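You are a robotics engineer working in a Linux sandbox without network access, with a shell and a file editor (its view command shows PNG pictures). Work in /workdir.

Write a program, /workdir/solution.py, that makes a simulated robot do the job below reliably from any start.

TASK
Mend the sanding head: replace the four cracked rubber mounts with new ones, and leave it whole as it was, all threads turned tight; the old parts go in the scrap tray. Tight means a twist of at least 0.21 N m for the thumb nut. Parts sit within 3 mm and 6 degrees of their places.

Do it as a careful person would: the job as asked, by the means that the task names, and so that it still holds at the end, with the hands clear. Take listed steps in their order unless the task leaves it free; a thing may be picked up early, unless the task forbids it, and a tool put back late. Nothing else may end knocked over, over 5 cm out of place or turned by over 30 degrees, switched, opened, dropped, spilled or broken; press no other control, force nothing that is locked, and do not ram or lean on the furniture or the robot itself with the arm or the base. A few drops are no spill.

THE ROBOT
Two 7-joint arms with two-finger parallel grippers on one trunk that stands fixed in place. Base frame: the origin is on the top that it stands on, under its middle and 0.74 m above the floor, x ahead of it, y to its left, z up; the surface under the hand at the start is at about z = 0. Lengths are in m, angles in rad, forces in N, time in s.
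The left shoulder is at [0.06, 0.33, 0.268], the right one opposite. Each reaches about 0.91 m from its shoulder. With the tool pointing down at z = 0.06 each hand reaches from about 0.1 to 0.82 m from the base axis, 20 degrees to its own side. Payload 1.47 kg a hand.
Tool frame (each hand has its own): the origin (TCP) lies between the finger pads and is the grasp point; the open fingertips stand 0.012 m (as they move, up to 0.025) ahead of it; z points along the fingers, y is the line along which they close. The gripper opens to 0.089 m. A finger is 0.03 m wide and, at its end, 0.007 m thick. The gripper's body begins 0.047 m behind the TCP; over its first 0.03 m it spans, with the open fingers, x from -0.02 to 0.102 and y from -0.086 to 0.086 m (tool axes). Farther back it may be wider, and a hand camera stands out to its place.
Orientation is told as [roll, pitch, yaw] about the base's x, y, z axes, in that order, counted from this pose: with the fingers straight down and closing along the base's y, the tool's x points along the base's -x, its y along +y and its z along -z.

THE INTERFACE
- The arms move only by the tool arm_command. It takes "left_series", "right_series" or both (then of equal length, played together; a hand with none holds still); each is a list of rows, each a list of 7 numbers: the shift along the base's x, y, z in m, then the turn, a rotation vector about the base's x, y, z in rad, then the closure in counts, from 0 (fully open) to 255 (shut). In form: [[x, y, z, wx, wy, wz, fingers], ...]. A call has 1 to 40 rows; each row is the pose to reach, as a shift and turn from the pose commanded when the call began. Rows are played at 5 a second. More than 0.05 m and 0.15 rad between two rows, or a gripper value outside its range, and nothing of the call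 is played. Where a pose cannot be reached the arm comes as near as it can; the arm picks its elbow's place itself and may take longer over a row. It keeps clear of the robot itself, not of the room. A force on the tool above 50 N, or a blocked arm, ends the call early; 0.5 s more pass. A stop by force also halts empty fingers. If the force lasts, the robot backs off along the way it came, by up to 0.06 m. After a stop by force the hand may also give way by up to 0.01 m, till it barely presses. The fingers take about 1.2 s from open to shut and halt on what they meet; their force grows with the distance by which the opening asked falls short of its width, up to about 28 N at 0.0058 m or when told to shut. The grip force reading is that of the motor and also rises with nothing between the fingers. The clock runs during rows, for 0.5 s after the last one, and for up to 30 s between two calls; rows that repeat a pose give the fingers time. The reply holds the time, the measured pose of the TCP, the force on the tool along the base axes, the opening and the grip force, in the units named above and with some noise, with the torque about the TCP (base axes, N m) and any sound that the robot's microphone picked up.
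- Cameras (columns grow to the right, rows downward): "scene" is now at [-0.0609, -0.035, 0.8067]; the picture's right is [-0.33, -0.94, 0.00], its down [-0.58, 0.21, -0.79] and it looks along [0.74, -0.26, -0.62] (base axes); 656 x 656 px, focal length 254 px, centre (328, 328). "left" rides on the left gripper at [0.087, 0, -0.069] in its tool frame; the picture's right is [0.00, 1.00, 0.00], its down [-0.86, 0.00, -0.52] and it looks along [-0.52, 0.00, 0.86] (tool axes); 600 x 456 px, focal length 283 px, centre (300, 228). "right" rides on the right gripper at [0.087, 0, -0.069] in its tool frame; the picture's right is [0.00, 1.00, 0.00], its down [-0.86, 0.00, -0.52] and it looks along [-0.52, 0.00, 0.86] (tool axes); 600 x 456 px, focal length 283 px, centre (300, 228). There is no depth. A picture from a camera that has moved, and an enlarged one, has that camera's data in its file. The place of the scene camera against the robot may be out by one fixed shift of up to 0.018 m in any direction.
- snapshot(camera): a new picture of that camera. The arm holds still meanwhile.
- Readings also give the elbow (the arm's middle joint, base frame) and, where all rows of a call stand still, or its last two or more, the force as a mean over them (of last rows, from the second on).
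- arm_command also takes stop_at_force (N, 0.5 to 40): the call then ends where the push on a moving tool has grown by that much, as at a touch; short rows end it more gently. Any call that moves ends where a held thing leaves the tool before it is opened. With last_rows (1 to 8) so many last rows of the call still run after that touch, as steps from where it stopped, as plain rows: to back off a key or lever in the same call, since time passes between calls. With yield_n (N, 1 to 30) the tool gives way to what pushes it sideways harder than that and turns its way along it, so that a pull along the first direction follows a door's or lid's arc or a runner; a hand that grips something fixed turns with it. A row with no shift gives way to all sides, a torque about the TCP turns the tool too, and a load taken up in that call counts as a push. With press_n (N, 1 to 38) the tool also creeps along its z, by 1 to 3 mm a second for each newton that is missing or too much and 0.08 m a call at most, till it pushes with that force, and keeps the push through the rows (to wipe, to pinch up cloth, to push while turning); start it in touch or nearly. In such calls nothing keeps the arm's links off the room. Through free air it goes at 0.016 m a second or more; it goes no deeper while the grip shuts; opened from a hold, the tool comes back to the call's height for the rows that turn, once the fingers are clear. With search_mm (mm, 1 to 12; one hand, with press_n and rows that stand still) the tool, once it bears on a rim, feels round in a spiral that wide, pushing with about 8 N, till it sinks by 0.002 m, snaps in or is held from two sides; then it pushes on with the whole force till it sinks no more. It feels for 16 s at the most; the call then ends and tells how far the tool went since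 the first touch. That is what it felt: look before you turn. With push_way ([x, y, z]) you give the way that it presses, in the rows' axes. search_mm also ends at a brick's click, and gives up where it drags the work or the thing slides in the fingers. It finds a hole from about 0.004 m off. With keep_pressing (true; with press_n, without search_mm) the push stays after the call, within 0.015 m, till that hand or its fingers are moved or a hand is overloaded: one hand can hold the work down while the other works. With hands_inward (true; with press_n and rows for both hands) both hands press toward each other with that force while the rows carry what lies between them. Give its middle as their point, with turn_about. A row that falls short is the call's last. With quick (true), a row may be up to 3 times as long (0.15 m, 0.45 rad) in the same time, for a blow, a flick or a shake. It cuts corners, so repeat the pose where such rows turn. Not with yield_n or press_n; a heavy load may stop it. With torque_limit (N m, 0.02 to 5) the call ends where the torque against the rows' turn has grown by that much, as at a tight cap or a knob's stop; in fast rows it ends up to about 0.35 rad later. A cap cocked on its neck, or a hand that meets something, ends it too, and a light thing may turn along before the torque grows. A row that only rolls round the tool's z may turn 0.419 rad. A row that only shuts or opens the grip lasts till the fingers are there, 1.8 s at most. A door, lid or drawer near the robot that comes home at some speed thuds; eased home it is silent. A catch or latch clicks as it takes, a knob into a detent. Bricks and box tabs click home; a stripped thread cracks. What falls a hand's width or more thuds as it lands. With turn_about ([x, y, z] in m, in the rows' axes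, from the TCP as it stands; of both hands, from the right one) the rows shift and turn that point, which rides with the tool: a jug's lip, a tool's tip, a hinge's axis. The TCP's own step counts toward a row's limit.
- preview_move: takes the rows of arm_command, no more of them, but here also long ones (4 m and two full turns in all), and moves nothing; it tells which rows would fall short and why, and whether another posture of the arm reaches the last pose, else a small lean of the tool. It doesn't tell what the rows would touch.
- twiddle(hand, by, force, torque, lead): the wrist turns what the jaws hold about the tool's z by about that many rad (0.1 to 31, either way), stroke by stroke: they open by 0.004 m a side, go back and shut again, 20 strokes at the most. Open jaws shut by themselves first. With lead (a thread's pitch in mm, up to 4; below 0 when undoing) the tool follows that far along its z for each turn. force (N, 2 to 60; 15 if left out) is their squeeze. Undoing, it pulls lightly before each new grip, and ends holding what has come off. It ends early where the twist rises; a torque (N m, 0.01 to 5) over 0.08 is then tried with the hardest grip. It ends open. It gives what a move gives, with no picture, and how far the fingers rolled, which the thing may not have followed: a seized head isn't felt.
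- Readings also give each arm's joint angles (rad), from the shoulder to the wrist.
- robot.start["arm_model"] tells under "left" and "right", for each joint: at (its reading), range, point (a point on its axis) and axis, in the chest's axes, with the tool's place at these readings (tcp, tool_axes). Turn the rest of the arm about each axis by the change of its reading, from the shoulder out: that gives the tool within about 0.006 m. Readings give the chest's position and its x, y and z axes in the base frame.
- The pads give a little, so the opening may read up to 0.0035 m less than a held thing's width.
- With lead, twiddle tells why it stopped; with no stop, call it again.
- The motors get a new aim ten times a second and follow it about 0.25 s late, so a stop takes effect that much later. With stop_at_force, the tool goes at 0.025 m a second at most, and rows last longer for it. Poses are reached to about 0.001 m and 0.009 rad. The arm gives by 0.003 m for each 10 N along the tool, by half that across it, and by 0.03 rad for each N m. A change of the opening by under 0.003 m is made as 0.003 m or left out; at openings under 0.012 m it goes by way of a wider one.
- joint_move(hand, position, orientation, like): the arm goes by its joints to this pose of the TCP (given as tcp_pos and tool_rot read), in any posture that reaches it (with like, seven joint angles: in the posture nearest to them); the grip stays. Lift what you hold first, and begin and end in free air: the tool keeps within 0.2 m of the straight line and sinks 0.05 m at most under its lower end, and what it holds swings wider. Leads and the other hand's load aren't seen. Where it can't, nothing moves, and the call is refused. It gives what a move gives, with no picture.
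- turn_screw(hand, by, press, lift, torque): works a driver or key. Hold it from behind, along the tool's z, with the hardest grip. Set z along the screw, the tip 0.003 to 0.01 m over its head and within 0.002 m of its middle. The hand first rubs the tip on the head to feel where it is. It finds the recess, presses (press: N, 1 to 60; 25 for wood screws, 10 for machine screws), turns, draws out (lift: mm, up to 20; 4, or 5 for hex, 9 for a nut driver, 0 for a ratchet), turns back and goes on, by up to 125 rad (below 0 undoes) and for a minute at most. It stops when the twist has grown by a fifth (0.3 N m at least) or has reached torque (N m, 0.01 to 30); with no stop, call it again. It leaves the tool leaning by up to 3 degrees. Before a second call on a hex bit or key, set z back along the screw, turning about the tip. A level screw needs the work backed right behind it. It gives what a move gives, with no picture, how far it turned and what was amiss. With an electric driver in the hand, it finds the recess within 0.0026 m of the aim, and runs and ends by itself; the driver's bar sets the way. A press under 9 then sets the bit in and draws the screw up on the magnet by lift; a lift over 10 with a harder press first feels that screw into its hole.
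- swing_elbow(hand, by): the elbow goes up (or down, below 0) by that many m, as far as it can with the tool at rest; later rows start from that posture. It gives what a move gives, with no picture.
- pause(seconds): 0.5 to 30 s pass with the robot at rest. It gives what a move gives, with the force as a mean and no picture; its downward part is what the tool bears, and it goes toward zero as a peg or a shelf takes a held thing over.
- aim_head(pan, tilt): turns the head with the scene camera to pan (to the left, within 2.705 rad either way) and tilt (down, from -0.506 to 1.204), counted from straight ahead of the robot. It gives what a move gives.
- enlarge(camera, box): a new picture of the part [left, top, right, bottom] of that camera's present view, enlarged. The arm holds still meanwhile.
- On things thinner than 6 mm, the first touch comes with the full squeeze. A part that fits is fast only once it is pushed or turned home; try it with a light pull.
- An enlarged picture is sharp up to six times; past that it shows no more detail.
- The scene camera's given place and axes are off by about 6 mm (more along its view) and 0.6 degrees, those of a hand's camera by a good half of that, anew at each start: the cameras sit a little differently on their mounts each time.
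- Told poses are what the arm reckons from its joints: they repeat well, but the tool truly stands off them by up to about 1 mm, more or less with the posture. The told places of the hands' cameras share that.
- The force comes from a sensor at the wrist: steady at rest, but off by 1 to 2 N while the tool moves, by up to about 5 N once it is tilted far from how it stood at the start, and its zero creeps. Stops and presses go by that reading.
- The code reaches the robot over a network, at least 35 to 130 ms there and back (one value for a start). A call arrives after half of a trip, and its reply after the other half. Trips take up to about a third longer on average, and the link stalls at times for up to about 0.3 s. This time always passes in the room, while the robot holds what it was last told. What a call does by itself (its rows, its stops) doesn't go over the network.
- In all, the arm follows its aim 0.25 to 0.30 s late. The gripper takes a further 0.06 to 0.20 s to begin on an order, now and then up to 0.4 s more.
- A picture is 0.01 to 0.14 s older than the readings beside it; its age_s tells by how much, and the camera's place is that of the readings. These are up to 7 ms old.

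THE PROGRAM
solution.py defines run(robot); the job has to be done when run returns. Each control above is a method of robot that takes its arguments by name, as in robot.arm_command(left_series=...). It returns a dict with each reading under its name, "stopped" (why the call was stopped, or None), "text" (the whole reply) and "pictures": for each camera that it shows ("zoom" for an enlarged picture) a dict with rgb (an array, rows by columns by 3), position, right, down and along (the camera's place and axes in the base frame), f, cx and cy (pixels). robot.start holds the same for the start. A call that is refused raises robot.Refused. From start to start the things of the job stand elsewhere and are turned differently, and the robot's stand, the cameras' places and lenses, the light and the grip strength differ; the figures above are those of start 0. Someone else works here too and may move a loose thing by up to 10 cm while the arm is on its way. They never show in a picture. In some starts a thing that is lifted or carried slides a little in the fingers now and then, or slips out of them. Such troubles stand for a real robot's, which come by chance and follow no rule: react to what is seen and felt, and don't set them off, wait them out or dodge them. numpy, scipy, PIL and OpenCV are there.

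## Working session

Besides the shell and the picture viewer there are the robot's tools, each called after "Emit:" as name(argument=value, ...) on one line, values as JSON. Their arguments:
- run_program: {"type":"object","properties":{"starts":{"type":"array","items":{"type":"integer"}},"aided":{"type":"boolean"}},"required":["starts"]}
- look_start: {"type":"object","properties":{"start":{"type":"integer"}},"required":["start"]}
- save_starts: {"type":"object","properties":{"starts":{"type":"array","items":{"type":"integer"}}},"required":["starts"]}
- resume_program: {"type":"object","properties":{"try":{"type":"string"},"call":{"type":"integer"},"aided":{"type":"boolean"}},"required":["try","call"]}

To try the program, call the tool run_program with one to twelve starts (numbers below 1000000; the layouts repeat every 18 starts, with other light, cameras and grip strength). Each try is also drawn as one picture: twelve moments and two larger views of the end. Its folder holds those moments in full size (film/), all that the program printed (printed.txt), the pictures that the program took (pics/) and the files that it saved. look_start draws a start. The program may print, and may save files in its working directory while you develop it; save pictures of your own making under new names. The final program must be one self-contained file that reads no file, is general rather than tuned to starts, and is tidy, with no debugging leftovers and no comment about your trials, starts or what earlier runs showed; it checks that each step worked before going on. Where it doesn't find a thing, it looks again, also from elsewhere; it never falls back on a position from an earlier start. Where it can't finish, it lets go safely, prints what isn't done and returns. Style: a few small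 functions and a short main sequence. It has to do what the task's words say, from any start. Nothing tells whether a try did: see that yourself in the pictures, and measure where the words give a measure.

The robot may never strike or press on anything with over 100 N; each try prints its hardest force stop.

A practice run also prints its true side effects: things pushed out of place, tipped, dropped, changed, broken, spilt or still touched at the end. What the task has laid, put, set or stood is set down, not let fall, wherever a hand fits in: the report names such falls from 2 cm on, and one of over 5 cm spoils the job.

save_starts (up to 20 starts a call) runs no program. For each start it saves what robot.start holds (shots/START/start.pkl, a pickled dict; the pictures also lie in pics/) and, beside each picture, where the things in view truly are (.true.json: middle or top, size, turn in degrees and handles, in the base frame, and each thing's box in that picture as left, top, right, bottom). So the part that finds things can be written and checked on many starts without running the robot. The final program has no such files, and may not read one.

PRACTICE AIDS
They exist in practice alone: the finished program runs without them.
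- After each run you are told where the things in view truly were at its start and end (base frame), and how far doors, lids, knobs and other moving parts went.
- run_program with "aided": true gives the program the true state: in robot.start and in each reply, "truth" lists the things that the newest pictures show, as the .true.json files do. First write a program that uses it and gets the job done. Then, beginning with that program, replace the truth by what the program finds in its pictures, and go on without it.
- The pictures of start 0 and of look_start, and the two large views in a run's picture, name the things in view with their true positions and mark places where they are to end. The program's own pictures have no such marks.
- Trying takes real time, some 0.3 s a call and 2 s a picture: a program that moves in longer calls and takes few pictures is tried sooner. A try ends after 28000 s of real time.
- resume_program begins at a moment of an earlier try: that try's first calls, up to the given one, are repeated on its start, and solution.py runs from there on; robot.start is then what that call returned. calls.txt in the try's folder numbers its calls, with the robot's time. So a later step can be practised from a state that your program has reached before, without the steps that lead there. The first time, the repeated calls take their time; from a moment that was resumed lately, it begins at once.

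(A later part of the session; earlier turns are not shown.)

```bash
cd /workdir; sed -n 420,900p dev/main.py
```

```text
    if not sum(map(len, green)):
        raise Unfinished('the bench is not in view')
    middle = Thing(PAD, np.median(np.vstack(green), 0) + PAD.seat * UP)
    pad, score = match(views, middle, 0.3)
    return pad if score > 0.2 else middle


def find_head(hand, guess):
    """Finds the pad from above, then measures it from three sides, which also tells how the camera truly sits."""
    bearing = hand.bearing(guess.top)
    hand.level(0.305)
    hand.go(guess.top * FLAT + 0.305 * UP)
    for shift in ((0, 0, 0), (0.1, 0, 0), (0, 0.1, 0), (0, -0.1, 0)):
        hand.travel(guess.top * FLAT + 0.3 * UP + turned(shift, bearing), bearing + np.pi)
        views = [hand.look()]
        head, score = match(views, guess, 0.25)
        if score > 0.5:
            break
    else:
        raise Unfinished('the sanding head was not found')
    head.yaw = bearing + wrapped(head.yaw - bearing, np.pi)
    for u, turn in ((0, 1.5), (0, 1), (-0.04, 0.5), (0.05, 0.5)):
        hand.travel(head.point([u, 0, 0.065]), head.yaw + turn * np.pi)
        views.append(hand.look())
    if fit(views[1:], head, (0.012, 0.005, 0.002), hand.fix) < 0.5:
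        raise Unfinished('the sanding head could not be measured')
    return head, views


def stand_aside(hand, head):
    """Takes the idle hand out of the way if it hangs over the open side of the workplace."""
    u, v, z = head.local(hand.position)
    if v < 0:
        hand.go(head.point([u - 0.05, min(v, -0.45), z]))
    return hand.position


# ---------------------------------------------------------------- the job

class Job:
    def __init__(self, robot):
        guess = guess_head(robot)
        self.hand, self.idle = (Hand(robot, side) for side in ('left', 'right')[::1 if guess.top[1] > 0 else -1])
        self.guess, self.bench, self.spare_mounts = guess, None, []

    def survey(self):
        head, views = find_head(self.hand, self.guess)
        idle_hand = stand_aside(self.idle, head)
        views += [self.look_over(head, *pose) for pose in BENCH_VIEWS]
        bench = self.bench = Bench(head, views, idle_hand)
        self.tray, self.block = (bench.add(match(views, Thing(kind, head.top * FLAT + 0.016 * UP), 0.4)[0])
                                 for kind in (TRAY, BLOCK))
        self.tray.top[2] = TRAY.height
        bench.clutter = bench.opened(bench.clutter & ~self.tray.covers(bench.cells, 0.03)
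                                     & ~self.block.covers(bench.cells, 0.03))
        self.parts = {kind: bench.add(bench.seat(kind)) for kind in (PAD, NUT, WASHER, PLATE)}
        self.old_mounts = [bench.add(bench.seat(OLD, *hole)) for hole in MOUNT_HOLES]
        self.locate(self.tray)
        self.find_spares()

    def look_over(self, head, u, v, turn):
        self.hand.travel(head.point([u, v, 0.13]), head.yaw + turn * np.pi)
        return self.hand.look()

    def look_down(self, thing):
        """Brings the camera over the thing, with a long thing lying across the picture."""
        def station(yaw):
            return thing.top * FLAT + max(TRAVEL_Z, thing.top[2] + 0.08) * UP \
                + turned([0.08 - 0.4 * thing.kind.width, 0, 0], yaw)
        hand, cloud = self.hand, self.bench.obstacles()
        yaws = thing.yaw + np.pi * np.array([0, 0.5, 1, 1.5] if thing.round else [0.5, 1.5])
        yaw = max(yaws, key=lambda yaw: ease(hand, cloud, station(yaw), yaw, hand_boxes(thing.kind))
                  - 0.002 * abs(wrapped(yaw - hand.angles[2])))
        hand.travel(station(yaw), yaw)
        return hand.look(thing.top, 0.02 + 0.6 * thing.kind.length)

    def spot(self, thing):
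        """Measures the thing at or near its place; the view that showed it, or None."""
        for _ in range(3):
            view = self.look_down(thing)
            found, score = match([view], thing, 0.015 + thing.kind.width / 2)
            if score < 0.4:
                return None
            share = fit([view], found, (0.004, 0.0015))
            settled = apart(found.top, thing.top) < 0.012 and abs(found.yaw - thing.yaw) < 0.3
            thing.move_to(found)
            if settled:
                return view if share > 0.3 else None
        return None

    def locate(self, thing):
        return self.spot(thing) or self.search(thing)

    def search(self, thing):
        """Looks over the whole workplace for a thing that has fallen or was moved."""
        bench, kind = self.bench, thing.kind
        others = [other for other in bench.things if other is not thing and other.kind.colour == kind.colour]
        open_ground = ~bench.clutter & (cv2.dilate((bench.green | bench.grey).astype('u1'), np.ones((3, 3))) > 0)
        head_top = CARRIER_TOP if self.parts[PLATE].loose or kind is PLATE else PLATE.seat
        for pose in BENCH_VIEWS + [(0.0, -0.05, 1.5), (0.1, -0.05, 1)]:
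            view = self.look_over(bench.head, *pose)
            for other in others:
                view.hide(other)
            for floor, reach in ((0, 0.5), (head_top, 0.09)):
                middle = Thing(kind, bench.head.top * FLAT + (floor + kind.height) * UP, thing.yaw)
                found, score = match([view], middle, reach, lambda points: bench.at(open_ground, points) | (floor > 0))
                if score > 0.4:
                    thing.move_to(found)
                    close_view = self.spot(thing)
                    if close_view:
                        return close_view
        raise Unfinished(f'the {kind.name} was not found')

    def find_spares(self):
        view = self.locate(self.block)
        self.bench.things = [thing for thing in self.bench.things if thing not in self.spare_mounts]
        self.spare_mounts = []
        for _ in MOUNT_HOLES:
            mount, score = match([view], Thing(NEW, self.block.top + (NEW.height - STUD) * UP, self.block.yaw), 0.1,
                                 self.block.covers)
            if score > 0.35:
                view.hide(mount)
                self.spare_mounts.append(self.bench.add(mount))

    def grip_yaw(self, thing, top):
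        cloud, boxes = self.bench.obstacles(but=thing), hand_boxes(thing.kind)
        turns = np.radians(np.arange(-180, 180, 15) if thing.round else [0, 180])
        return thing.yaw + max(turns, key=lambda turn: ease(self.hand, cloud, top + thing.kind.grip * UP,
                                                            thing.yaw + turn, boxes) - 0.002 * abs(turn))

    def pick(self, thing):
        hand, kind = self.hand, thing.kind
        if thing.loose:
            self.locate(thing)
        yaw = self.grip_yaw(thing, thing.top) if thing.loose else thing.yaw
        grip = thing.top + kind.grip * UP
        hand.travel(grip * FLAT + TRAVEL_Z * UP, yaw)
        hand.jaws(opening_for(kind))
        hand.go(thing.top + (FINGERTIP + 0.01) * UP, yaw)
        if hand.feel(grip, 6):
            hand.level(hand.position[2] + 0.001)
        if kind is NUT and not thing.loose:
            self.undo_nut(grip)
        hand.jaws(0)
        hand.held = thing
        hand.level(hand.position[2] + 0.012, step=0.004)
        thing.loose = True
        hand.level(TRAVEL_Z)

    def undo_nut(self, grip):
        for _ in range(6):
            if 'come off' in self.hand.twiddle(-25):
                return
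        raise Unfinished('the nut does not come off')

    def release(self, place):
        hand, thing = self.hand, self.hand.held
        hand.held = None
        thing.move_to(place)
        hand.jaws(opening_for(thing.kind))
        hand.level(hand.position[2] + 0.03, step=0.015)

    def set_down(self, place):
        rest = place.top + place.kind.grip * UP
        self.hand.travel(rest + 0.04 * UP, place.yaw)
        if not self.hand.feel(rest - 0.008 * UP) or self.hand.position[2] > rest[2] + 0.012:
            raise Unfinished(f'the place for the {place.kind.name} is not clear')
        self.release(place)

    def scrap(self, spot):
        self.locate(self.tray)
        top = self.tray.point([*spot, TRAY_FLOOR])
        self.set_down(Thing(OLD, top, self.grip_yaw(self.hand.held, top)))

    def insert(self, seat):
        """Lowers the held part onto its seat, feeling round for the holes where it comes to rest too high."""
        hand, kind = self.hand, seat.kind
        home = seat.top + kind.grip * UP
        entry = {NEW: STUD, PLATE: 0.028, WASHER: 0.018, NUT: 0.012, PAD: 0.02}[kind]
        rests_at = home[2] + (0.0085 if kind is NUT else 0)
        hand.travel(home + (entry + 0.01) * UP, seat.yaw)
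        hand.feel(home - 0.004 * UP)
        if kind is PAD:
            hand.press(25)
        for width in (4, 4, 8):
            if hand.position[2] < rests_at + 0.0015:
                break
            hand.press(25 if kind is PAD else 8, search_mm=width)
        thing = hand.held
        if kind is NUT:
            self.tighten_nut(home)
            hand.held = thing
        self.release(seat)
        if not self.sits_home(seat):
            thing.loose = True
            raise Lost(f'the {kind.name} does not sit in its place')

    def tighten_nut(self, home):
        self.hand.held = None
        for _ in range(6):
            if 'torque asked for' in self.hand.twiddle(25, torque=NUT_TWIST):
                return
            self.hand.level(home[2] + 0.002, step=0.003, stop_at_force=6)
        raise Unfinished('the nut does not come tight')

    def sits_home(self, seat):
        """Touches the top of a fitted part, beside the spindle, to tell its height."""
        touch = seat.point([0, 0, STUD] if seat.kind is NEW else [0.021, 0, 0]) + FINGERTIP * UP
        self.hand.level(touch[2] + 0.02)
        self.hand.jaws(0)
        self.hand.go(touch + 0.02 * UP, seat.yaw)
        self.hand.feel(touch - 0.005 * UP)
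        return abs(self.hand.position[2] - touch[2]) < 0.0025

    def transfer(self, thing, deliver, *where):
        for tries_left in range(3, -1, -1):
            try:
                self.pick(thing)
                return deliver(*where)
            except Lost:
                if not tries_left:
                    raise
                self.hand.jaws(opening_for(thing.kind))
                if thing.loose:
                    self.search(thing)

    def take_apart(self):
        places = {kind: self.bench.add(self.bench.parking_place(self.hand, kind)) for kind in (PLATE, WASHER, PAD, NUT)}
        for kind, part in self.parts.items():
            self.bench.things.remove(places[kind])
            self.transfer(part, self.set_down, places[kind])

    def scrap_old_mounts(self):
        for mount, spot in zip(self.old_mounts, SCRAP_SPOTS):
            self.transfer(mount, self.scrap, spot)

    def fit_new_mounts(self):
        for hole in MOUNT_HOLES:
            self.find_spares()
            if not self.spare_mounts:
                raise Unfinished('no new mount is left on the block')
            self.transfer(self.spare_mounts.pop(), self.insert, self.bench.seat(NEW, *hole))

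    def put_together(self):
        for kind in (PLATE, WASHER, NUT, PAD):
            self.transfer(self.parts[kind], self.insert, self.bench.seat(kind))

    def stand_clear(self):
        with suppress(Unfinished):
            if self.hand.held:
                self.set_down(self.bench.parking_place(self.hand, self.hand.held.kind))
        self.hand.level(max(self.hand.position[2], 0.25))


def run(robot):
    job, steps = None, [Job.survey, Job.take_apart, Job.scrap_old_mounts, Job.fit_new_mounts, Job.put_together]
    try:
        job = Job(robot)
        while steps:
            steps[0](job)
            steps.pop(0)
    except (Unfinished, robot.Refused) as trouble:
        print(f'Stopped: {trouble}. Not done:', ', '.join(step.__name__.replace('_', ' ') for step in steps))
    if job:
        job.stand_clear()
```

```bash
cd /workdir; cat dev/wrap.py; cat build.sh; cat ev.py; cat show.sh; cat dev/offline.py; cat dev/ed.py; ls; ls runs 2>/dev/null | tail -30
```

```text
# ======== development wrapper
import builtins, pickle, traceback, time as _time
np.set_printoptions(precision=4, suppress=True, linewidth=200)
LOG = open('log.txt', 'w')
TRUTH, DEV = {}, {}
def log(*a):
    builtins.print(*a, file=LOG, flush=True)
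def print(*a):
    log('PRINT', *a); builtins.print(*a)
def _short(t):
    return f"{t['name'][:9]} {t['centre']} y{t['yaw']} t{t['tilt']}"
class Cap(BaseException):
    pass
class Spy:
    def __init__(s, robot):
        s._r = robot; s.start = robot.start; s.Refused = robot.Refused; s.n = 0; s.seen = set(); s.last = None; s.pics = []; s.t0 = _time.time(); s.tries = 0
    def __getattr__(s, name):
        f = getattr(s._r, name)
        def call(**kw):
            s.tries += 1
            if s.tries > 1100 or _time.time() - s.t0 > 2700: raise Cap
            try: r = f(**kw)
            except s.Refused as e:
                log('REFUSED', name, e); raise
            s.n += 1
            side = next((k[:-7] for k in kw if k.endswith('_series')), kw.get('hand', DEV['job'].hand.side if name == 'pause' else None))
            opts = {k: v for k, v in kw.items() if not k.endswith('_series') and k not in ('hand', 'like', 'position', 'orientation', 'seconds')}
            if side:
                extra = [l[:170] for l in r['text'].split('\n') if not l.startswith(('time', 'left_', 'right_', 'chest', 'head pan', 'hardest press', 'stops so far')) and 'joints allow' not in l]
                g = lambda k: np.array(r[side + '_' + k]); s.last = {k: r[side + '_' + k] for k in ('tcp_pos', 'tool_rot', 'width')}
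                log(f"  {s.n} {name[:7]} t={r['time']} p={g('tcp_pos')} r={g('tool_rot')} F={g('ft_force')} w={g('width')} q={g('joint angles').round(2)}", opts or '', extra or '')
                if name == 'twiddle' and 'keys' not in DEV: DEV['keys'] = 1; log('      T keys', list(r))
            else:
                log(f"  {s.n} {name}")
                h = DEV['job'].hand
                s.pics.append(dict(n=s.n, arm=s.last, truth=r.get('truth'), fix=h.fix.copy(), held=h.held.kind.name if h.held else None))
            if r.get('truth') is not None:
                TRUTH['now'] = [t for t in r['truth'] if 'centre' in t and any(k in t['name'] for k in ('pad', 'nut', 'washer', 'mount', 'tray', 'block')) and 'walnut' not in t['name']]
                new = [_short(t) for t in TRUTH['now'] if _short(t) not in s.seen]
                s.seen.update(new)
                if new: log('      T', '; '.join(new))
            return r
        return call
NAMES = {'pad': 'sanding pad', 'plate': 'pad plate', 'washer': 'washer', 'nut': 'nut', 'old mount': 'cracked', 'new mount': 'new rubber', 'tray': 'tray', 'block': 'block'}
def _err(thing):
    c = [t for t in TRUTH.get('now', []) if NAMES[thing.kind.name] in t['name']]
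    if not c: return 'no truth'
    t = min(c, key=lambda t: np.linalg.norm(np.array(t['centre'][:2]) - thing.top[:2]))
    return f"err {((thing.top[:2] - t['centre'][:2]) * 1e3).round(1)} yaw {np.degrees(wrapped(thing.yaw - np.radians(t['yaw']), np.pi / 2)) * (not thing.round):.1f} tilt {t['tilt']}"
def _hook(owner, name, before=None, after=None):
    f = owner[name] if isinstance(owner, dict) else getattr(owner, name)
    def g(*a, **k):
        memo = before(*a, **k) if before else None
        try: r = f(*a, **k)
        except Unfinished as e:
            if not getattr(e, 'told', 0): e.told = 1; log('RAISE', type(e).__name__, e, 'in', name)
            raise
        if after: after(r, memo, *a, **k)
        return r
    g.__name__ = name
    if isinstance(owner, dict): owner[name] = g
    else: setattr(owner, name, g)
G = globals()
_hook(Job, '__init__', before=lambda s, robot: DEV.update(job=s))
_hook(G, 'match', after=lambda r, m, *a, **k: DEV.update(score=r[1]))
_hook(G, 'fit', after=lambda r, m, *a, **k: DEV.update(share=r))
_hook(G, 'find_head', after=lambda r, m, hand, guess: log('head', r[0].top, round(np.degrees(r[0].yaw), 2), _err(r[0]), 'share %.2f' % DEV['share'], 'fix', hand.fix, 'guess off %.3f' % apart(guess.top, r[0].top)))
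_hook(Job, 'spot', before=lambda s, t, *a: t.top.copy(), after=lambda r, m, s, t, *a: log('spot' if r else 'NOSPOT', t.kind.name, 'score %.2f share %.2f' % (DEV['score'], DEV['share']), _err(t), 'moved %.1f' % (1e3 * apart(m, t.top))))
_hook(Job, 'search', before=lambda s, t: log('SEARCH', t.kind.name), after=lambda r, m, s, t: log('FOUND', t.kind.name, t.top, _err(t)))
_hook(Job, 'find_spares', after=lambda r, m, s: log('spares', len(s.spare_mounts)))
_hook(Job, 'pick', before=lambda s, t: log('pick', t.kind.name))
_hook(Job, 'insert', before=lambda s, t: log('insert', t.kind.name))
_hook(Job, 'set_down', before=lambda s, t: log('set_down', t.kind.name))
_hook(Job, 'transfer')
_hook(Job, 'release', before=lambda s, p: log('release', p.kind.name, 'dz %.1f' % (1e3 * (s.hand.position[2] - p.top[2] - p.kind.grip))))
_hook(Job, 'sits_home', after=lambda r, m, s, seat: log('home' if r else 'NOTHOME', seat.kind.name, 'dz %.1f' % (1e3 * (s.hand.position[2] - seat.top[2] - FINGERTIP - STUD * (seat.kind.name == 'new mount')))))
_hook(Bench, 'parking_place', after=lambda r, m, s, hand, kind: (log('park', kind.name, s.head.local(r.top)[:2], round(np.degrees(r.yaw - s.head.yaw)), 'r %.2f' % apart(r.top, hand.shoulder)), dev_map(s, r)))
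def dev_map(bench, extra):
    im = np.dstack([bench.grey * 120, bench.green * 160 + bench.grey * 80, bench.grey * 120]).astype('u1')
    bench.things.append(extra); c = bench.obstacles(); bench.things.pop(); i = np.round(bench.head.local(c)[:, :2] / bench.STEP).astype(int) + np.array(im.shape[:2]) // 2
    ok = (i >= 0).all(1) & (i < im.shape[:2]).all(1); im[i[ok, 0], i[ok, 1]] = np.c_[255 - np.minimum(c[ok, 2], .27) * 900, 0 * c[ok, 2], 255 + 0 * c[ok, 2]]
    cv2.imwrite('map.png', cv2.resize(im.transpose(1, 0, 2)[::-1], None, fx=2, fy=2, interpolation=0))
#EXTRA
_run = run
def run(robot):
    spy = DEV['spy'] = Spy(robot)
    try: _run(spy); spy.snapshot(camera=DEV['job'].hand.side)
    except (Exception, Cap): log('CRASH', traceback.format_exc()); builtins.print(traceback.format_exc()[-300:])
    j = DEV['job']
    pickle.dump(dict(pics=spy.pics, head=(j.bench.head.top, j.bench.head.yaw) if j.bench else None, gains=j.hand.gains, fix=j.hand.fix, camera=j.hand.camera), open('dev.pkl', 'wb'))
    log('END calls', spy.n, 'real', round(_time.time() - spy.t0))
#!/bin/bash
# build.sh [extra.py]
cd /workdir; python3 - "$1" <<'P'
import sys
w=open('dev/wrap.py').read()
if sys.argv[1]: w=w.replace('#EXTRA',open(sys.argv[1]).read())
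s=open('dev/main.py').read()+w
compile(s,'solution.py','exec'); open('solution.py','w').write(s)
P
"""ev.py runprefix [-v]: unusual events per run"""
import sys,re,glob,numpy as np
verbose='-v' in sys.argv
for d in sorted((d for a in sys.argv[1].split(',') for d in glob.glob(f'runs/{a}*')),key=lambda d:(d[5:8],int(d.split('start')[1]))):
    out=[]; n='0'; searches=0; errs=[]; homes=[]; step=''; t=''
    for l in open(d+'/log.txt'):
        l=l.rstrip()
        if l.startswith('      T'): continue
        m=re.match(r'  (\d+) ',l)
        if m:
            n=m.group(1); searches+='search_mm' in l
            mm=re.search(r't=(\S+)',l); t=mm.group(1) if mm else t
            m=re.search(r'\[["\'].*\]$',l)
            if not m: continue
            msgs=[x[:110] for x in eval(m.group(0)) if not re.search('changed by as much|fingers rolled|strokes|heard: (pop|snap)$|went since|it sank|come off its|torque asked for|elbow',x)]
            if msgs: out.append(f"{n} [{step}] "+re.search(r'w=\S+',l).group(0)+' '+'; '.join(msgs))
            continue
        w=l.split() or ['']
        if w[0] in ('pick','insert','set_down'): step=l; continue
        if w[0] in('spot','head'):
            m=re.search(r'err \[([^\]]*)\]',l); e=np.linalg.norm(np.array(m.group(1).split(),float)) if m else 0; errs.append(e)
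            m=re.search(r'moved (\S+)',l); sc=re.search(r'score (\S+)',l); sh=re.search(r'share (\S+)',l)
            if e<2.0 and (not m or float(m.group(1))<(25 if int(n)<50 else 9 if 'new' in l else 4)) and (not sc or float(sc.group(1))>0.55) and float(sh.group(1))>0.55 and not verbose: continue
        elif w[0]=='release':
            if abs(float(w[-1]))<(2.2 if w[1]!='nut' else 4.5) and not verbose: continue
        elif w[0]=='home':
            homes.append(float(w[-1]))
            if abs(homes[-1])<1.6 and not verbose: continue
        elif w[0] in('spares','park') and not verbose: continue
        elif w[0]=='END': out.insert(0,l+f' t={t} searches {searches} homes {len(homes)} err mean %.1f'%np.mean(errs or [0])); continue
        out.append(f'{n} '+l[:150])
    print('==',d[5:],*out[:1]); 
    for o in out[1:int(sys.argv[2]) if len(sys.argv)>2 and sys.argv[2].isdigit() else 12]: print('   ',o)
#!/bin/bash
# show.sh run from to
awk -v a=$2 -v b=$3 '{ if ($1 ~ /^[0-9]+$/) n=$1+0; if (n>=a && n<=b) print }' runs/$1/log.txt | sed 's/the force on the tool changed by as much as was asked[^]]*/TOUCH/; s/arm_com //; s/stop_at_force/saf/; s/  */ /g; s/stopped in row [0-9]* ([a-z]* hand): //' | cut -c1-${4:-200}
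import sys,pickle,glob,json,re,cv2,numpy as np
np.set_printoptions(precision=2,suppress=True,linewidth=200)
def load(run):
    D=pickle.load(open(f'/workdir/runs/{run}/dev.pkl','rb'))
    fs=[f for f in sorted(glob.glob(f'/workdir/runs/{run}/pics/*.png'),key=lambda f:int(f.split('/')[-1].split('_')[0])) if '/000_' not in f]
    assert len(fs)==len(D['pics']),(len(fs),len(D['pics']))
    for f,p in zip(fs,D['pics']): p['file']=f
    return D
def picture(f):
    j=json.load(open(f[:-4]+'.json')); j['rgb']=cv2.imread(f)[...,::-1].copy()
    return j
sys.path.insert(0,'/workdir/dev')
import main as M
from scipy.spatial.transform import Rotation
def view(D,p):
    if isinstance(p,int): p=[q for q in D['pics'] if q['n']==p][0]
    pic=picture(p['file']); fr=Rotation.from_euler('xyz',p['arm']['tool_rot']).apply(D.get('camera',CAM)); fr[0]+=p['arm']['tcp_pos']
    v=M.View(pic,D.setdefault('gains',M.white_balance(picture(D['pics'][0]['file']))),fr,D['fix']); v.p=p; v.rgb=pic['rgb']; return v
CAM=np.array([[-0.087,0,0.0693],[0,1,0],[0.856,0,0.517],[0.517,0,-0.856]])
COL=dict(green=(0,110,0),grey=(200,200,200),slate=(150,150,190),salmon=(250,150,140),red=(255,0,0),wood=(220,190,90),rubber=(255,120,0),brass=(255,255,0))
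def labels(v):
    o=np.zeros(v.hsv.shape,'u1')
    for n,c in COL.items():
        h,H,s,S,d=M.COLOURS[n]; o[cv2.inRange(v.hsv,(h,s,d),(H,S,99))>0]=c
    return o[...,::-1]
def truth(v,name): return [t for t in v.p['truth'] or [] if name in t['name'] and 'centre' in t]
def edit(pairs, f='/workdir/dev/main.py'):
    s = open(f).read()
    for a, b in pairs:
        if isinstance(a, tuple):
            i = s.index(a[0]); j = s.index(a[1], i); s = s[:i] + b + s[j:]
        else:
            assert s.count(a) >= 1, a
            s = s.replace(a, b)
    open(f, 'w').write(s)
build.sh
cal0.py
colstat.py
dev
e1.py
e2.py
e3.py
e4.py
e5.py
e6.py
ev.py
fk.py
lib0.py
mont.py
ortho.py
pics
post.py
runs
shots
show.sh
slides.py
solution.py
start0
011_start6
012_start6
013_start0
013_start1
013_start11
013_start15
013_start17
013_start2
013_start3
013_start5
013_start6
013_start7
013_start8
013_start9
014_start8
015_start9
016_start10
016_start13
017_start18
017_start19
017_start20
017_start21
017_start22
017_start24
017_start25
017_start26
017_start28
017_start31
017_start33
017_start35
```

View /workdir/start0/pics/000_scene.png

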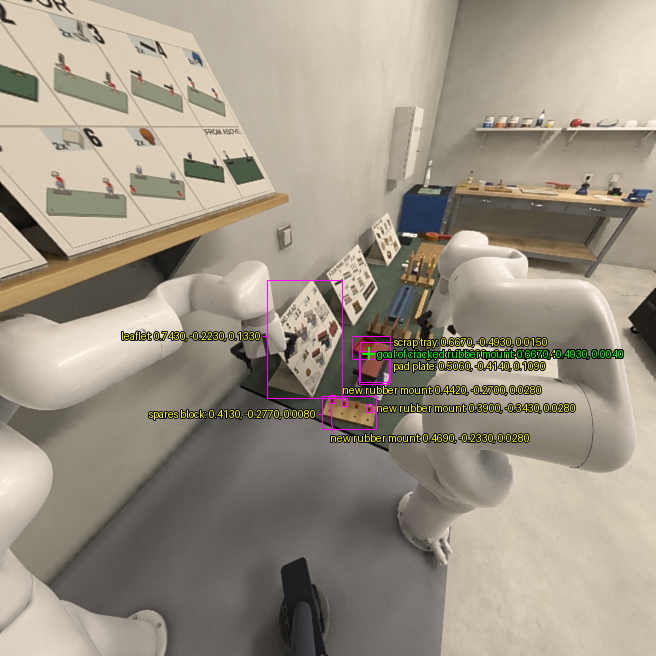

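```bash
cd /workdir; python3 ev.py 017 10 | cut -c1-170; for s in 19 24 25 26 28; do grep -h "^park" runs/017_start$s/log.txt | tr '\n' ';'; echo; done
```

```text
== 017_start18 END calls 53 real 78 t=70.3 searches 0 homes 0 err mean 0.8
    48 [set_down pad] w=0.058 right hand out of reach, approached as far as the arm can: row 8 (row 8: the arm would meet the other arm; sho
    49 [set_down pad] w=0.058 right hand out of reach, approached as far as the arm can: row 1 (row 1: the arm would meet the other arm; sho
    49 RAISE Unfinished the arm is blocked or out of reach in set_down
    49 PRINT Stopped: the arm is blocked or out of reach. Not done: take apart, scrap old mounts, fit new mounts, put together
    50 [set_down pad] w=0.058 right hand out of reach, approached as far as the arm can: row 1 (row 1: the arm would meet the other arm; sho
    51 [set_down pad] w=0.058 right hand out of reach, approached as far as the arm can: row 1 (row 1: the arm would meet the other arm; sho
    51 RAISE Unfinished the arm is blocked or out of reach in set_down
== 017_start19 END calls 409 real 1104 t=1028.5 searches 2 homes 7 err mean 0.9
    36 spot tray score 0.89 share 0.48 err [-3.5 -2.5] yaw 0.0 tilt 0 moved 24.8
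    342 RAISE Lost the pad is not in the fingers in pick
    343 SEARCH pad
    356 FOUND pad [0.3137 0.1021 0.034 ] err [-0.3  0.1] yaw -0.0 tilt 0
    365 RAISE Lost the pad is not in the fingers in pick
    366 SEARCH pad
    379 NOSPOT pad score 0.92 share 0.17 err [-3.3  2. ] yaw -1.8 tilt 15 moved 2.2
    385 NOSPOT pad score 0.89 share 0.23 err [-2.1  1.8] yaw -2.6 tilt 15 moved 2.8
    400 NOSPOT pad score 0.92 share 0.19 err [-2.   1.1] yaw -2.7 tilt 15 moved 56.6
== 017_start20 END calls 385 real 1043 t=951.2 searches 3 homes 7 err mean 0.8
    70 [pick washer] w=0.042 the left forearm leant on something, up to 24 N; stopped (left hand): the arm was blocked; the commanded pose is now the measured one
    71 [pick washer] w=0.042 the left forearm leant on something, up to 15 N
    347 RAISE Lost the pad is not in the fingers in pick
    348 SEARCH pad
    361 NOSPOT pad score 0.96 share 0.14 err [-3.1  2.7] yaw -3.4 tilt 15 moved 0.8
    367 NOSPOT pad score 0.92 share 0.17 err [-3.3  3. ] yaw -3.1 tilt 15 moved 0.7
    376 NOSPOT pad score 0.91 share 0.20 err [-1.6  0.7] yaw 2.7 tilt 15 moved 9.9
    383 NOSPOT pad score 0.91 share 0.16 err [-2.7  3.1] yaw -3.5 tilt 15 moved 4.3
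    383 RAISE Unfinished the pad was not found in search
== 017_start21 END calls 73 real 113 t=107.8 searches 0 homes 0 err mean 2.5
    37 spot tray score 0.89 share 0.48 err [-5.   2.5] yaw -0.1 tilt 0 moved 24.7
    50 [set_down pad] w=0.0004 stopped in row 11 (left hand): the held thing left the tool; the commanded pose is now the measured one
    50 RAISE Lost the pad is not in the fingers in set_down
    51 SEARCH pad
    61 NOSPOT pad score 0.71 share 0.03 err [-7.8 -7.3] yaw -3.7 tilt 50 moved 4.4
    71 RAISE Unfinished the pad was not found in search
    71 PRINT Stopped: the pad was not found. Not done: take apart, scrap old mounts, fit new mounts, put together
== 017_start22 END calls 56 real 83 t=75.1 searches 0 homes 0 err mean 2.2
    35 spot tray score 0.90 share 0.48 err [-3.4 -2.5] yaw -0.2 tilt 0 moved 40.5
    51 [set_down pad] w=0.0581 right hand out of reach, approached as far as the arm can: row 8 (row 8: the arm would meet the other arm; sho
    52 [set_down pad] w=0.0581 right hand out of reach, approached as far as the arm can: row 1 (row 1: the arm would meet the other arm; sho
    52 RAISE Unfinished the arm is blocked or out of reach in set_down
    52 PRINT Stopped: the arm is blocked or out of reach. Not done: take apart, scrap old mounts, fit new mounts, put together
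    53 [set_down pad] w=0.0581 right hand out of reach, approached as far as the arm can: row 1 (row 1: the arm would meet the other arm; sho
    54 [set_down pad] w=0.0581 right hand out of reach, approached as far as the arm can: row 1 (row 1: the arm would meet the other arm; sho
    54 RAISE Unfinished the arm is blocked or out of reach in set_down
== 017_start24 END calls 467 real 1162 t=1097.1 searches 4 homes 7 err mean 1.3
    25 REFUSED joint_move it found no way there; nothing moved
    351 RAISE Lost the pad is not in the fingers in pick
    352 SEARCH pad
    365 FOUND pad [0.3143 0.1035 0.034 ] err [ 0.3 -0.5] yaw 0.2 tilt 0
    374 RAISE Lost the pad is not in the fingers in pick
    375 SEARCH pad
    388 FOUND pad [0.3144 0.103  0.034 ] err [ 0.4 -1. ] yaw 0.2 tilt 0
    397 RAISE Lost the pad is not in the fingers in pick
    398 SEARCH pad
== 017_start25 END calls 404 real 1050 t=981.0 searches 1 homes 7 err mean 0.8
    35 spot tray score 0.96 share 1.00 err [-0.2 -1. ] yaw -0.3 tilt 0 moved 30.9
    338 RAISE Lost the pad is not in the fingers in pick
    339 SEARCH pad
    351 FOUND pad [0.3142 0.1685 0.034 ] err [-0.8 -0.5] yaw -0.0 tilt 0
    360 RAISE Lost the pad is not in the fingers in pick
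    361 SEARCH pad
    372 FOUND pad [0.3146 0.1686 0.034 ] err [-0.4  0.6] yaw 0.1 tilt 0
    381 RAISE Lost the pad is not in the fingers in pick
    382 SEARCH pad
== 017_start26 END calls 396 real 1008 t=953.7 searches 0 homes 7 err mean 0.8
    34 spot tray score 0.94 share 1.00 err [-0.2 -0.3] yaw -0.1 tilt 0 moved 26.8
    343 RAISE Lost the pad is not in the fingers in pick
    344 SEARCH pad
    356 spot pad score 0.89 share 0.65 err [2.6 2.6] yaw 0.1 tilt 15 moved 1.9
    356 FOUND pad [ 0.3086 -0.1364  0.034 ] err [2.6 2.6] yaw 0.1 tilt 15
    359 spot pad score 0.94 share 0.66 err [2.5 3. ] yaw 0.1 tilt 15 moved 0.4
    365 RAISE Lost the pad is not in the fingers in pick
    366 SEARCH pad
    377 NOSPOT pad score 0.92 share 0.16 err [-4.1 -3.2] yaw -0.3 tilt 15 moved 3.2
== 017_start28 END calls 416 real 1169 t=1060.2 searches 3 homes 7 err mean 0.8
    350 RAISE Lost the pad is not in the fingers in pick
    351 SEARCH pad
    363 spot pad score 0.93 share 1.00 err [ 0.7 -0.6] yaw -0.3 tilt 0 moved 4.6
    363 FOUND pad [0.3157 0.1654 0.034 ] err [ 0.7 -0.6] yaw -0.3 tilt 0
    372 RAISE Lost the pad is not in the fingers in pick
    373 SEARCH pad
    384 FOUND pad [0.3155 0.1656 0.034 ] err [ 0.5 -0.4] yaw -0.6 tilt 0
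    393 RAISE Lost the pad is not in the fingers in pick
    394 SEARCH pad
== 017_start31 END calls 55 real 88 t=82.5 searches 0 homes 0 err mean 0.6
    35 spot tray score 0.95 share 1.00 err [0.1 0.9] yaw -0.2 tilt 0 moved 28.2
    50 [set_down pad] w=0.0581 right hand out of reach, approached as far as the arm can: row 8 (row 8: the arm would meet the other arm; sho
    51 [set_down pad] w=0.0581 right hand out of reach, approached as far as the arm can: row 1 (row 1: the arm would meet the other arm; sho
    51 RAISE Unfinished the arm is blocked or out of reach in set_down
    51 PRINT Stopped: the arm is blocked or out of reach. Not done: take apart, scrap old mounts, fit new mounts, put together
    52 [set_down pad] w=0.0581 right hand out of reach, approached as far as the arm can: row 1 (row 1: the arm would meet the other arm; sho
    53 [set_down pad] w=0.0581 right hand out of reach, approached as far as the arm can: row 1 (row 1: the arm would meet the other arm; sho
    53 RAISE Unfinished the arm is blocked or out of reach in set_down
== 017_start33 END calls 69 real 109 t=101.2 searches 0 homes 0 err mean 0.6
    37 spot tray score 0.94 share 1.00 err [ 0.  -0.1] yaw 0.1 tilt 0 moved 25.7
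    49 [set_down pad] w=0.0451 stopped in row 13 (left hand): the held thing left the tool; the commanded pose is now the measured one
    49 RAISE Lost the pad is not in the fingers in set_down
    50 SEARCH pad
    67 RAISE Unfinished the pad was not found in search
    67 PRINT Stopped: the pad was not found. Not done: take apart, scrap old mounts, fit new mounts, put together
== 017_start35 END calls 407 real 1080 t=993.6 searches 2 homes 7 err mean 0.8
    36 spot tray score 0.96 share 0.99 err [0.5 0.3] yaw -0.2 tilt 0 moved 28.6
    343 RAISE Lost the pad is not in the fingers in pick
    344 SEARCH pad
    355 NOSPOT pad score 0.95 share 0.15 err [-2.4 -1.2] yaw 0.2 tilt 15 moved 6.9
    361 NOSPOT pad score 0.94 share 0.16 err [-2.3 -1.3] yaw -2.8 tilt 15 moved 2.7
    372 spot pad score 0.87 share 0.31 err [-2.3 -1.6] yaw -2.0 tilt 15 moved 7.6
    372 FOUND pad [ 0.2947 -0.1216  0.034 ] err [-2.3 -1.6] yaw -2.0 tilt 15
    375 NOSPOT pad score 0.92 share 0.14 err [-2.  -1.8] yaw -0.5 tilt 15 moved 0.3
    375 SEARCH pad
park plate [ 0.005 -0.175] 180 r 0.55;park washer [-0.145 -0.175] 90 r 0.46;park pad [-0.355 -0.115] 180 r 0.34;park nut [ 0.005 -0.1  ] 90 r 0.50;
park plate [0.17  0.095] 90 r 0.56;park washer [-0.04 -0.16] 180 r 0.51;park pad [-0.355 -0.115] 180 r 0.34;park nut [-0.505 -0.175] 180 r 0.42;
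park plate [ 0.14 -0.13] 180 r 0.63;park washer [ 0.005 -0.16 ] 180 r 0.54;park pad [-0.31 -0.07] 90 r 0.30;park nut [-0.055 -0.16 ] 180 r 0.50;
park plate [ 0.185 -0.1  ] 90 r 0.63;park washer [-0.13 -0.19] 90 r 0.30;park pad [-0.385  0.05 ] 180 r 0.31;park nut [-0.535  0.125] 180 r 0.40;
park plate [ 0.02  -0.175] 180 r 0.56;park washer [ 0.005 -0.1  ] 90 r 0.50;park pad [-0.31 -0.07] 90 r 0.30;park nut [-0.4   -0.085] 180 r 0.31;
```

```bash
cd /workdir; grep -n "pick pad" runs/017_start19/log.txt runs/017_start21/log.txt runs/017_start33/log.txt; ./show.sh 017_start21 28 48 190; ls runs/017_start21
```

```text
runs/017_start19/log.txt:52:pick pad
runs/017_start19/log.txt:496:pick pad
runs/017_start19/log.txt:531:pick pad
runs/017_start21/log.txt:53:pick pad
runs/017_start33/log.txt:53:pick pad
 28 snapshot
 29 t=43.3 p=[0.3848 0.2791 0.2707] r=[ 0.003 0.005 -2.349] F=[-0.4 0.6 -0.2] w=0.0888 q=[-1.09 -0.96 0.87 2.34 0.68 1.55 0.28] 
 30 pause t=44.4 p=[0.3847 0.279 0.2707] r=[ 0.003 0.003 -2.351] F=[-0.2 0.5 -0.1] w=0.0888 q=[-1.09 -0.96 0.87 2.34 0.68 1.55 0.28] 
 31 snapshot
 32 t=47.7 p=[0.5565 0.6136 0.1896] r=[0.005 0. 2.529] F=[-0.3 0.4 0. ] w=0.0888 q=[-1.32 0.61 1.03 1.64 -0.55 1.22 -0.79] 
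 33 pause t=48.8 p=[0.5565 0.6134 0.19 ] r=[0.003 0. 2.53 ] F=[-0.2 0. 0. ] w=0.0888 q=[-1.32 0.61 1.03 1.64 -0.55 1.22 -0.78] 
 34 enlarge
 35 t=52.0 p=[0.5743 0.5407 0.1906] r=[ 0. 0. -2.206] F=[0.3 0.6 0. ] w=0.0888 q=[-1.07 0.43 0.8 1.74 -0.34 1.12 0.77] 
 36 pause t=53.1 p=[0.5744 0.5409 0.1903] r=[ 0.002 0. -2.208] F=[0.1 0.1 0.1] w=0.0888 q=[-1.07 0.43 0.8 1.74 -0.34 1.12 0.77] 
 37 enlarge
spot tray score 0.89 share 0.48 err [-5. 2.5] yaw -0.1 tilt 0 moved 24.7
 38 t=54.9 p=[0.4794 0.4069 0.1902] r=[ 0.002 0.004 -2.207] F=[-0.4 -0.2 -0.1] w=0.0888 q=[-1.12 -0.17 0.91 2.26 0.16 0.98 0.63] 
 39 swing_e t=56.2 p=[0.4801 0.4073 0.1902] r=[ 0.002 0. -2.206] F=[-0.3 -0.1 0. ] w=0.0888 q=[-1.63 -0.5 1.32 2.23 0.54 1.1 0.33] {'by': -0.03} 
 40 t=58.2 p=[0.3642 0.2409 0.1894] r=[ 0. 0.005 -2.532] F=[-0.4 -0.2 0.1] w=0.0888 q=[-0.85 -0.92 0.97 2.56 0.75 1.31 0.25] 
 41 pause t=59.3 p=[0.3647 0.2416 0.1893] r=[ 0. 0. -2.531] F=[-0.3 0.3 0.1] w=0.0888 q=[-0.86 -0.92 0.97 2.56 0.74 1.31 0.24] 
 42 enlarge
spot block score 0.81 share 0.85 err [-1.4 -0.2] yaw 0.1 tilt 0 moved 3.3
spares 4
park plate [ 0.005 -0.16 ] 180 r 0.54
park washer [ 0.155 -0.145] 180 r 0.65
park pad [-0.31 -0.07] 90 r 0.30
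park nut [-0.4 -0.085] 180 r 0.31
pick pad
 43 t=62.1 p=[0.484 0.4345 0.1902] r=[ 0.002 -0.002 -2.355] F=[-0.2 -0.1 0.1] w=0.0888 q=[-1.7 -0.38 1.36 2.21 0.44 1.06 0.21] 
 44 t=63.4 p=[0.484 0.4345 0.1901] r=[ 0. 0. -2.353] F=[-0.2 0.1 0.2] w=0.072 q=[-1.7 -0.39 1.36 2.21 0.44 1.06 0.21] 
 45 t=64.2 p=[0.4836 0.4346 0.1759] r=[ 0. 0. -2.355] F=[-0.4 0. 0.5] w=0.072 q=[-1.74 -0.37 1.41 2.24 0.43 1.01 0.21] 
 46 t=67.5 p=[0.4836 0.4343 0.1395] r=[ 0. 0. -2.353] F=[-0.6 -0.4 0.3] w=0.072 q=[-1.87 -0.34 1.58 2.28 0.44 0.9 0.22] {'saf': 6} 
 47 t=69.4 p=[0.4832 0.4343 0.1393] r=[ 0. 0. -2.355] F=[-0.5 0. 1.1] w=0.058 q=[-1.87 -0.34 1.58 2.29 0.44 0.9 0.22] 
 48 t=70.9 p=[0.4835 0.4342 0.1513] r=[ 0. 0. -2.353] F=[-0.3 0.5 -0.1] w=0.058 q=[-1.82 -0.34 1.52 2.27 0.43 0.93 0.22] ['heard: pop']
 T sanding p [0.485, 0.435, 0.136] y45.0 t0
calls.txt
dev.pkl
film
film.png
log.txt
map.png
pics
printed.txt
solution.py
```

```bash
cd /workdir; ./show.sh 017_start21 48 52 230; echo; ./show.sh 017_start33 44 51 230; echo; ./show.sh 017_start19 46 56 200;  echo; ./show.sh 017_start19 335 344 200; echo; grep -A12 "pick pad" runs/013_start3/log.txt | tail -30 | cut -c1-200
```

```text
 48 t=70.9 p=[0.4835 0.4342 0.1513] r=[ 0. 0. -2.353] F=[-0.3 0.5 -0.1] w=0.058 q=[-1.82 -0.34 1.52 2.27 0.43 0.93 0.22] ['heard: pop']
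 T sanding p [0.485, 0.435, 0.136] y45.0 t0
 49 t=71.9 p=[0.4832 0.4343 0.1895] r=[-0.002 0. -2.354] F=[-0.3 -0.1 -0.4] w=0.058 q=[-1.69 -0.37 1.35 2.22 0.41 1.05 0.22] 
 T sanding p [0.484, 0.435, 0.174] y45.0 t0
set_down pad
 50 t=74.8 p=[0.3424 0.2102 0.1896] r=[-0.002 0. 2.622] F=[-0.1 -0.3 -0.4] w=0.0004 q=[-0.58 -0.83 0.86 2.6 0.64 1.23 -0.68] ['the held thing left the tool; the commanded pose is now the measured one']
 T new rubbe [0.459, 0.228, 0.028] y38.0 t0; new rubbe [0.435, 0.266, 0.028] y21.0 t0; sanding p [0.359, 0.259, 0.029] y-54.0 t50
RAISE Lost the pad is not in the fingers in set_down
 51 t=76.6 p=[0.3425 0.2103 0.1895] r=[-0.002 0. 2.623] F=[ 0. -0.3 0. ] w=0.0724 q=[-0.58 -0.83 0.86 2.6 0.64 1.23 -0.68] 
SEARCH pad
 52 t=79.8 p=[0.6534 0.4354 0.271 ] r=[ 0.002 -0.003 2.358] F=[0.4 0.2 0.3] w=0.0724 q=[-0.77 0.61 0.89 1.29 -0.47 1.46 -0.7 ] 

 44 t=63.3 p=[0.484 0.435 0.1765] r=[ 0.004 -0.003 -2.355] F=[-0.2 -0.4 0.3] w=0.072 q=[-1.72 -0.33 1.4 2.23 0.39 1. 0.24] 
 45 t=66.5 p=[0.4844 0.4349 0.1388] r=[-0.004 0. -2.355] F=[-0.2 -0.1 0. ] w=0.072 q=[-1.89 -0.31 1.61 2.28 0.39 0.89 0.25] {'saf': 6} 
 46 t=68.5 p=[0.4844 0.4349 0.1389] r=[-0.004 0. -2.355] F=[-0.2 -0.2 0.4] w=0.058 q=[-1.89 -0.31 1.61 2.28 0.39 0.89 0.25] 
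 47 t=69.9 p=[0.484 0.4347 0.1503] r=[-0.005 0. -2.355] F=[ 0. -0.2 -0.5] w=0.058 q=[-1.83 -0.3 1.54 2.27 0.38 0.92 0.26] ['heard: pop']
 T sanding p [0.484, 0.435, 0.136] y45.0 t0
 48 t=70.9 p=[0.4837 0.4349 0.1905] r=[-0.004 0.002 -2.355] F=[-0.2 -0.2 -0.5] w=0.058 q=[-1.67 -0.34 1.34 2.21 0.38 1.04 0.25] 
 T sanding p [0.484, 0.435, 0.176] y45.0 t0
set_down pad
 49 t=74.3 p=[0.2726 0.0593 0.1901] r=[ 0.002 -0.004 2.354] F=[ 0. -0.6 0.6] w=0.0451 q=[-0.33 -0.85 1.05 2.47 0.75 1.28 -0.52] ['the held thing left the tool; the commanded pose is now the measured one']
 T sanding p [0.304, 0.141, 0.029] y-3.0 t160
RAISE Lost the pad is not in the fingers in set_down
 50 t=75.7 p=[0.2729 0.0594 0.1898] r=[ 0. -0.004 2.354] F=[ 0. -0.2 0.1] w=0.0725 q=[-0.33 -0.85 1.05 2.47 0.75 1.28 -0.52] 
 T sanding p [0.303, 0.139, 0.017] y-4.0 t180
SEARCH pad
 51 t=79.5 p=[0.6543 0.4345 0.271 ] r=[ 0.005 -0.004 2.353] F=[ 0.2 -0.3 -0.1] w=0.0725 q=[-0.74 0.6 0.85 1.28 -0.44 1.45 -0.72] 

 46 t=69.3 p=[0.4848 0.4345 0.1509] r=[-0.002 0. -2.358] F=[-0.1 -0.3 -0.7] w=0.058 q=[-1.87 -0.57 1.51 2.24 0.67 1.05 0.04] ['heard: pop']
 T sanding p [0.485, 0.435, 0.136] y45.0 t0
 47 t=70.3 p=[0.4844 0.4347 0.1901] r=[-0.002 0. -2.358] F=[ 0.1 0.1 -0.9] w=0.058 q=[-1.8 -0.58 1.39 2.19 0.63 1.16 0.05] 
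 T sanding p [0.484, 0.435, 0.176] y45.0 t0
set_down pad
 48 t=73.1 p=[0.3137 0.1028 0.1899] r=[ 0.002 -0.004 -2.356] F=[-0.3 0.2 -0.7] w=0.058 q=[-0.7 -1.18 1.1 2.45 0.97 1.55 0.68] 
 T sanding p [0.314, 0.102, 0.175] y45.0 t0
 49 t=74.5 p=[0.3145 0.1024 0.072 ] r=[ 0.002 -0.005 -2.356] F=[-0.2 -0.1 -0.7] w=0.058 q=[-0.74 -1.2 1.44 2.58 1.27 1.33 0.62] 
 T sanding p [0.314, 0.102, 0.058] y45.0 t0
 50 t=78.4 p=[0.3144 0.1021 0.0317] r=[ 0.002 -0.004 -2.354] F=[-1. -0.3 0.5] w=0.058 q=[-0.78 -1.21 1.59 2.59 1.4 1.26 0.59] {'saf': 4} ["TOUCH]
 T sanding p [0.315, 0.102, 0.017] y45.0 t0
release pad dz -0.3
 51 t=79.6 p=[0.3144 0.102 0.0316] r=[ 0.002 -0.004 -2.354] F=[-0.1 -0.2 -0.2] w=0.0724 q=[-0.78 -1.21 1.59 2.59 1.4 1.26 0.59] 
 52 t=80.6 p=[0.315 0.1027 0.062 ] r=[-0.002 0.007 -2.354] F=[ 0.4 -0.3 -0.2] w=0.0724 q=[-0.74 -1.2 1.48 2.58 1.29 1.3 0.62] 
pick nut
 53 t=82.0 p=[0.3149 0.1029 0.1898] r=[ 0. 0.007 -2.354] F=[-0.2 -0.2 -0.1] w=0.0724 q=[-0.7 -1.18 1.1 2.45 0.97 1.54 0.69] 
 54 t=85.0 p=[0.4844 0.4348 0.1899] r=[-0.002 0.002 -2.358] F=[-0.1 0.2 -0.5] w=0.0724 q=[-1.8 -0.58 1.39 2.19 0.62 1.15 0.06] 
 55 t=86.4 p=[0.4844 0.4347 0.1899] r=[-0.002 0.002 -2.358] F=[-0.2 0. -0.2] w=0.0423 q=[-1.79 -0.58 1.39 2.19 0.62 1.15 0.06] 
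 56 t=87.2 p=[0.4838 0.4342 0.1667] r=[-0.002 0. -2.356] F=[-0.4 -0.4 -0.7] w=0.0423 q=[-1.83 -0.57 1.46 2.22 0.65 1.09 0.05] 

 335 pause t=923.6 p=[0.274 0.1427 0.19 ] r=[-0.001 0.005 2.363] F=[0.4 0.1 0. ] w=0.0 q=[-0.28 -0.98 0.85 2.66 0.7 1.32 -0.69] 
 336 enlarge
spot pad score 0.93 share 1.00 err [-1.3 -0. ] yaw -0.1 tilt 0 moved 0.9
 337 t=926.8 p=[0.3136 0.1018 0.1897] r=[ 0.002 0.005 -2.353] F=[0.1 0.3 0. ] w=0.0 q=[-0.67 -1.14 1.1 2.46 0.95 1.51 0.72] 
 338 t=928.6 p=[0.3137 0.1022 0.1904] r=[ 0. -0.002 -2.353] F=[0.3 0. 0. ] w=0.0721 q=[-0.68 -1.13 1.1 2.45 0.94 1.51 0.71] 
 339 t=930.0 p=[0.3138 0.1025 0.0692] r=[-0.003 -0.003 -2.353] F=[ 0.4 0.5 -0.3] w=0.0721 q=[-0.73 -1.14 1.46 2.58 1.25 1.27 0.64] 
 340 t=933.2 p=[0.3138 0.1022 0.0324] r=[-0.002 -0.002 -2.353] F=[ 0.1 0.3 -0.3] w=0.0721 q=[-0.78 -1.14 1.59 2.59 1.35 1.2 0.61] {'saf': 6} 
 341 t=934.8 p=[0.3139 0.1022 0.0329] r=[-0.002 -0.002 -2.353] F=[0.3 0.6 0.4] w=0.0488 q=[-0.78 -1.14 1.59 2.59 1.35 1.2 0.61] 
 T sanding p [0.314, 0.102, 0.017] y45.0 t1
 342 t=936.2 p=[0.3138 0.1024 0.0441] r=[-0.002 -0.002 -2.353] F=[ 0.5 0.3 -0.9] w=0.0491 q=[-0.76 -1.15 1.55 2.59 1.32 1.23 0.62] 
 T sanding p [0.314, 0.102, 0.028] y45.0 t1
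RAISE Lost the pad is not in the fingers in pick
 343 t=937.6 p=[0.3138 0.1019 0.0443] r=[-0.002 -0.002 -2.353] F=[0.4 0.4 0. ] w=0.0724 q=[-0.76 -1.15 1.55 2.59 1.32 1.23 0.62] 
 T sanding p [0.314, 0.102, 0.017] y45.0 t0
SEARCH pad
 344 t=939.4 p=[0.3137 0.1023 0.1904] r=[ 0. -0.002 -2.353] F=[ 0.2 0. -0.2] w=0.0724 q=[-0.67 -1.13 1.1 2.45 0.94 1.5 0.72] 
```

```bash
cd /workdir; cat runs/017_start21/calls.txt | sed -n 45,52p | cut -c1-300; cat slides.py; python3 slides.py 2>&1 | tail -30
```

```text
45 64.2 s arm_command
46 67.5 s arm_command
47 69.4 s arm_command
48 70.9 s arm_command
49 71.9 s arm_command
50 74.8 s arm_command
51 76.6 s arm_command
52 79.8 s arm_command
import re,sys,numpy as np,glob
np.set_printoptions(precision=0,suppress=True,linewidth=200)
for run in sys.argv[1:]:
    print('==',run); p=None; prev=None; w=1
    for l in open(run+'/log.txt'):
        m=re.search(r'^\s+(\d+) .* p=\[([^\]]*)\] r=\[([^\]]*)\].* w=(\S+)',l)
        if m:
            n=m.group(1); p=np.array(m.group(2).split(),float); r=np.array(m.group(3).split(),float); w0=w; w=float(m.group(4))
            if abs(w-w0)>0.002: prev=None
            if 'saf' in l or 'stop_at' in l or 'press' in l or 'twiddle' in l: prev=None
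        elif l.startswith('      T') and p is not None and min(abs(w-x) for x in (0.0153,0.024,0.028,0.058))<0.0011:
            for t in l[8:].split('; '):
                mm=re.match(r'(.*) (\[.*\]) y(\S+) t(\S+)',t); c=np.array(eval(mm.group(2))); d=c-p
                if np.linalg.norm(d[:2])<0.012 and -0.026<d[2]<0:
                    x=np.array([d[0]*np.cos(r[2])+d[1]*np.sin(r[2]),-d[0]*np.sin(r[2])+d[1]*np.cos(r[2]),d[2]])*1e3
                    cur=(mm.group(1),d*1e3,int(mm.group(4)),x)
                    if prev and prev[0]==cur[0] and (abs(cur[1][2]-prev[1][2])>1.8 or abs(cur[2]-prev[2])>2 or min(np.linalg.norm(cur[1][:2]-prev[1][:2]),np.linalg.norm(cur[3][:2]-prev[3][:2]))>2.2): print(n,cur[0],prev[3],prev[2],'->',cur[3],cur[2])
                    prev=cur
        elif l.startswith(('LOST','MOVED','FOUND')): print(n,l.strip()[:150])
```

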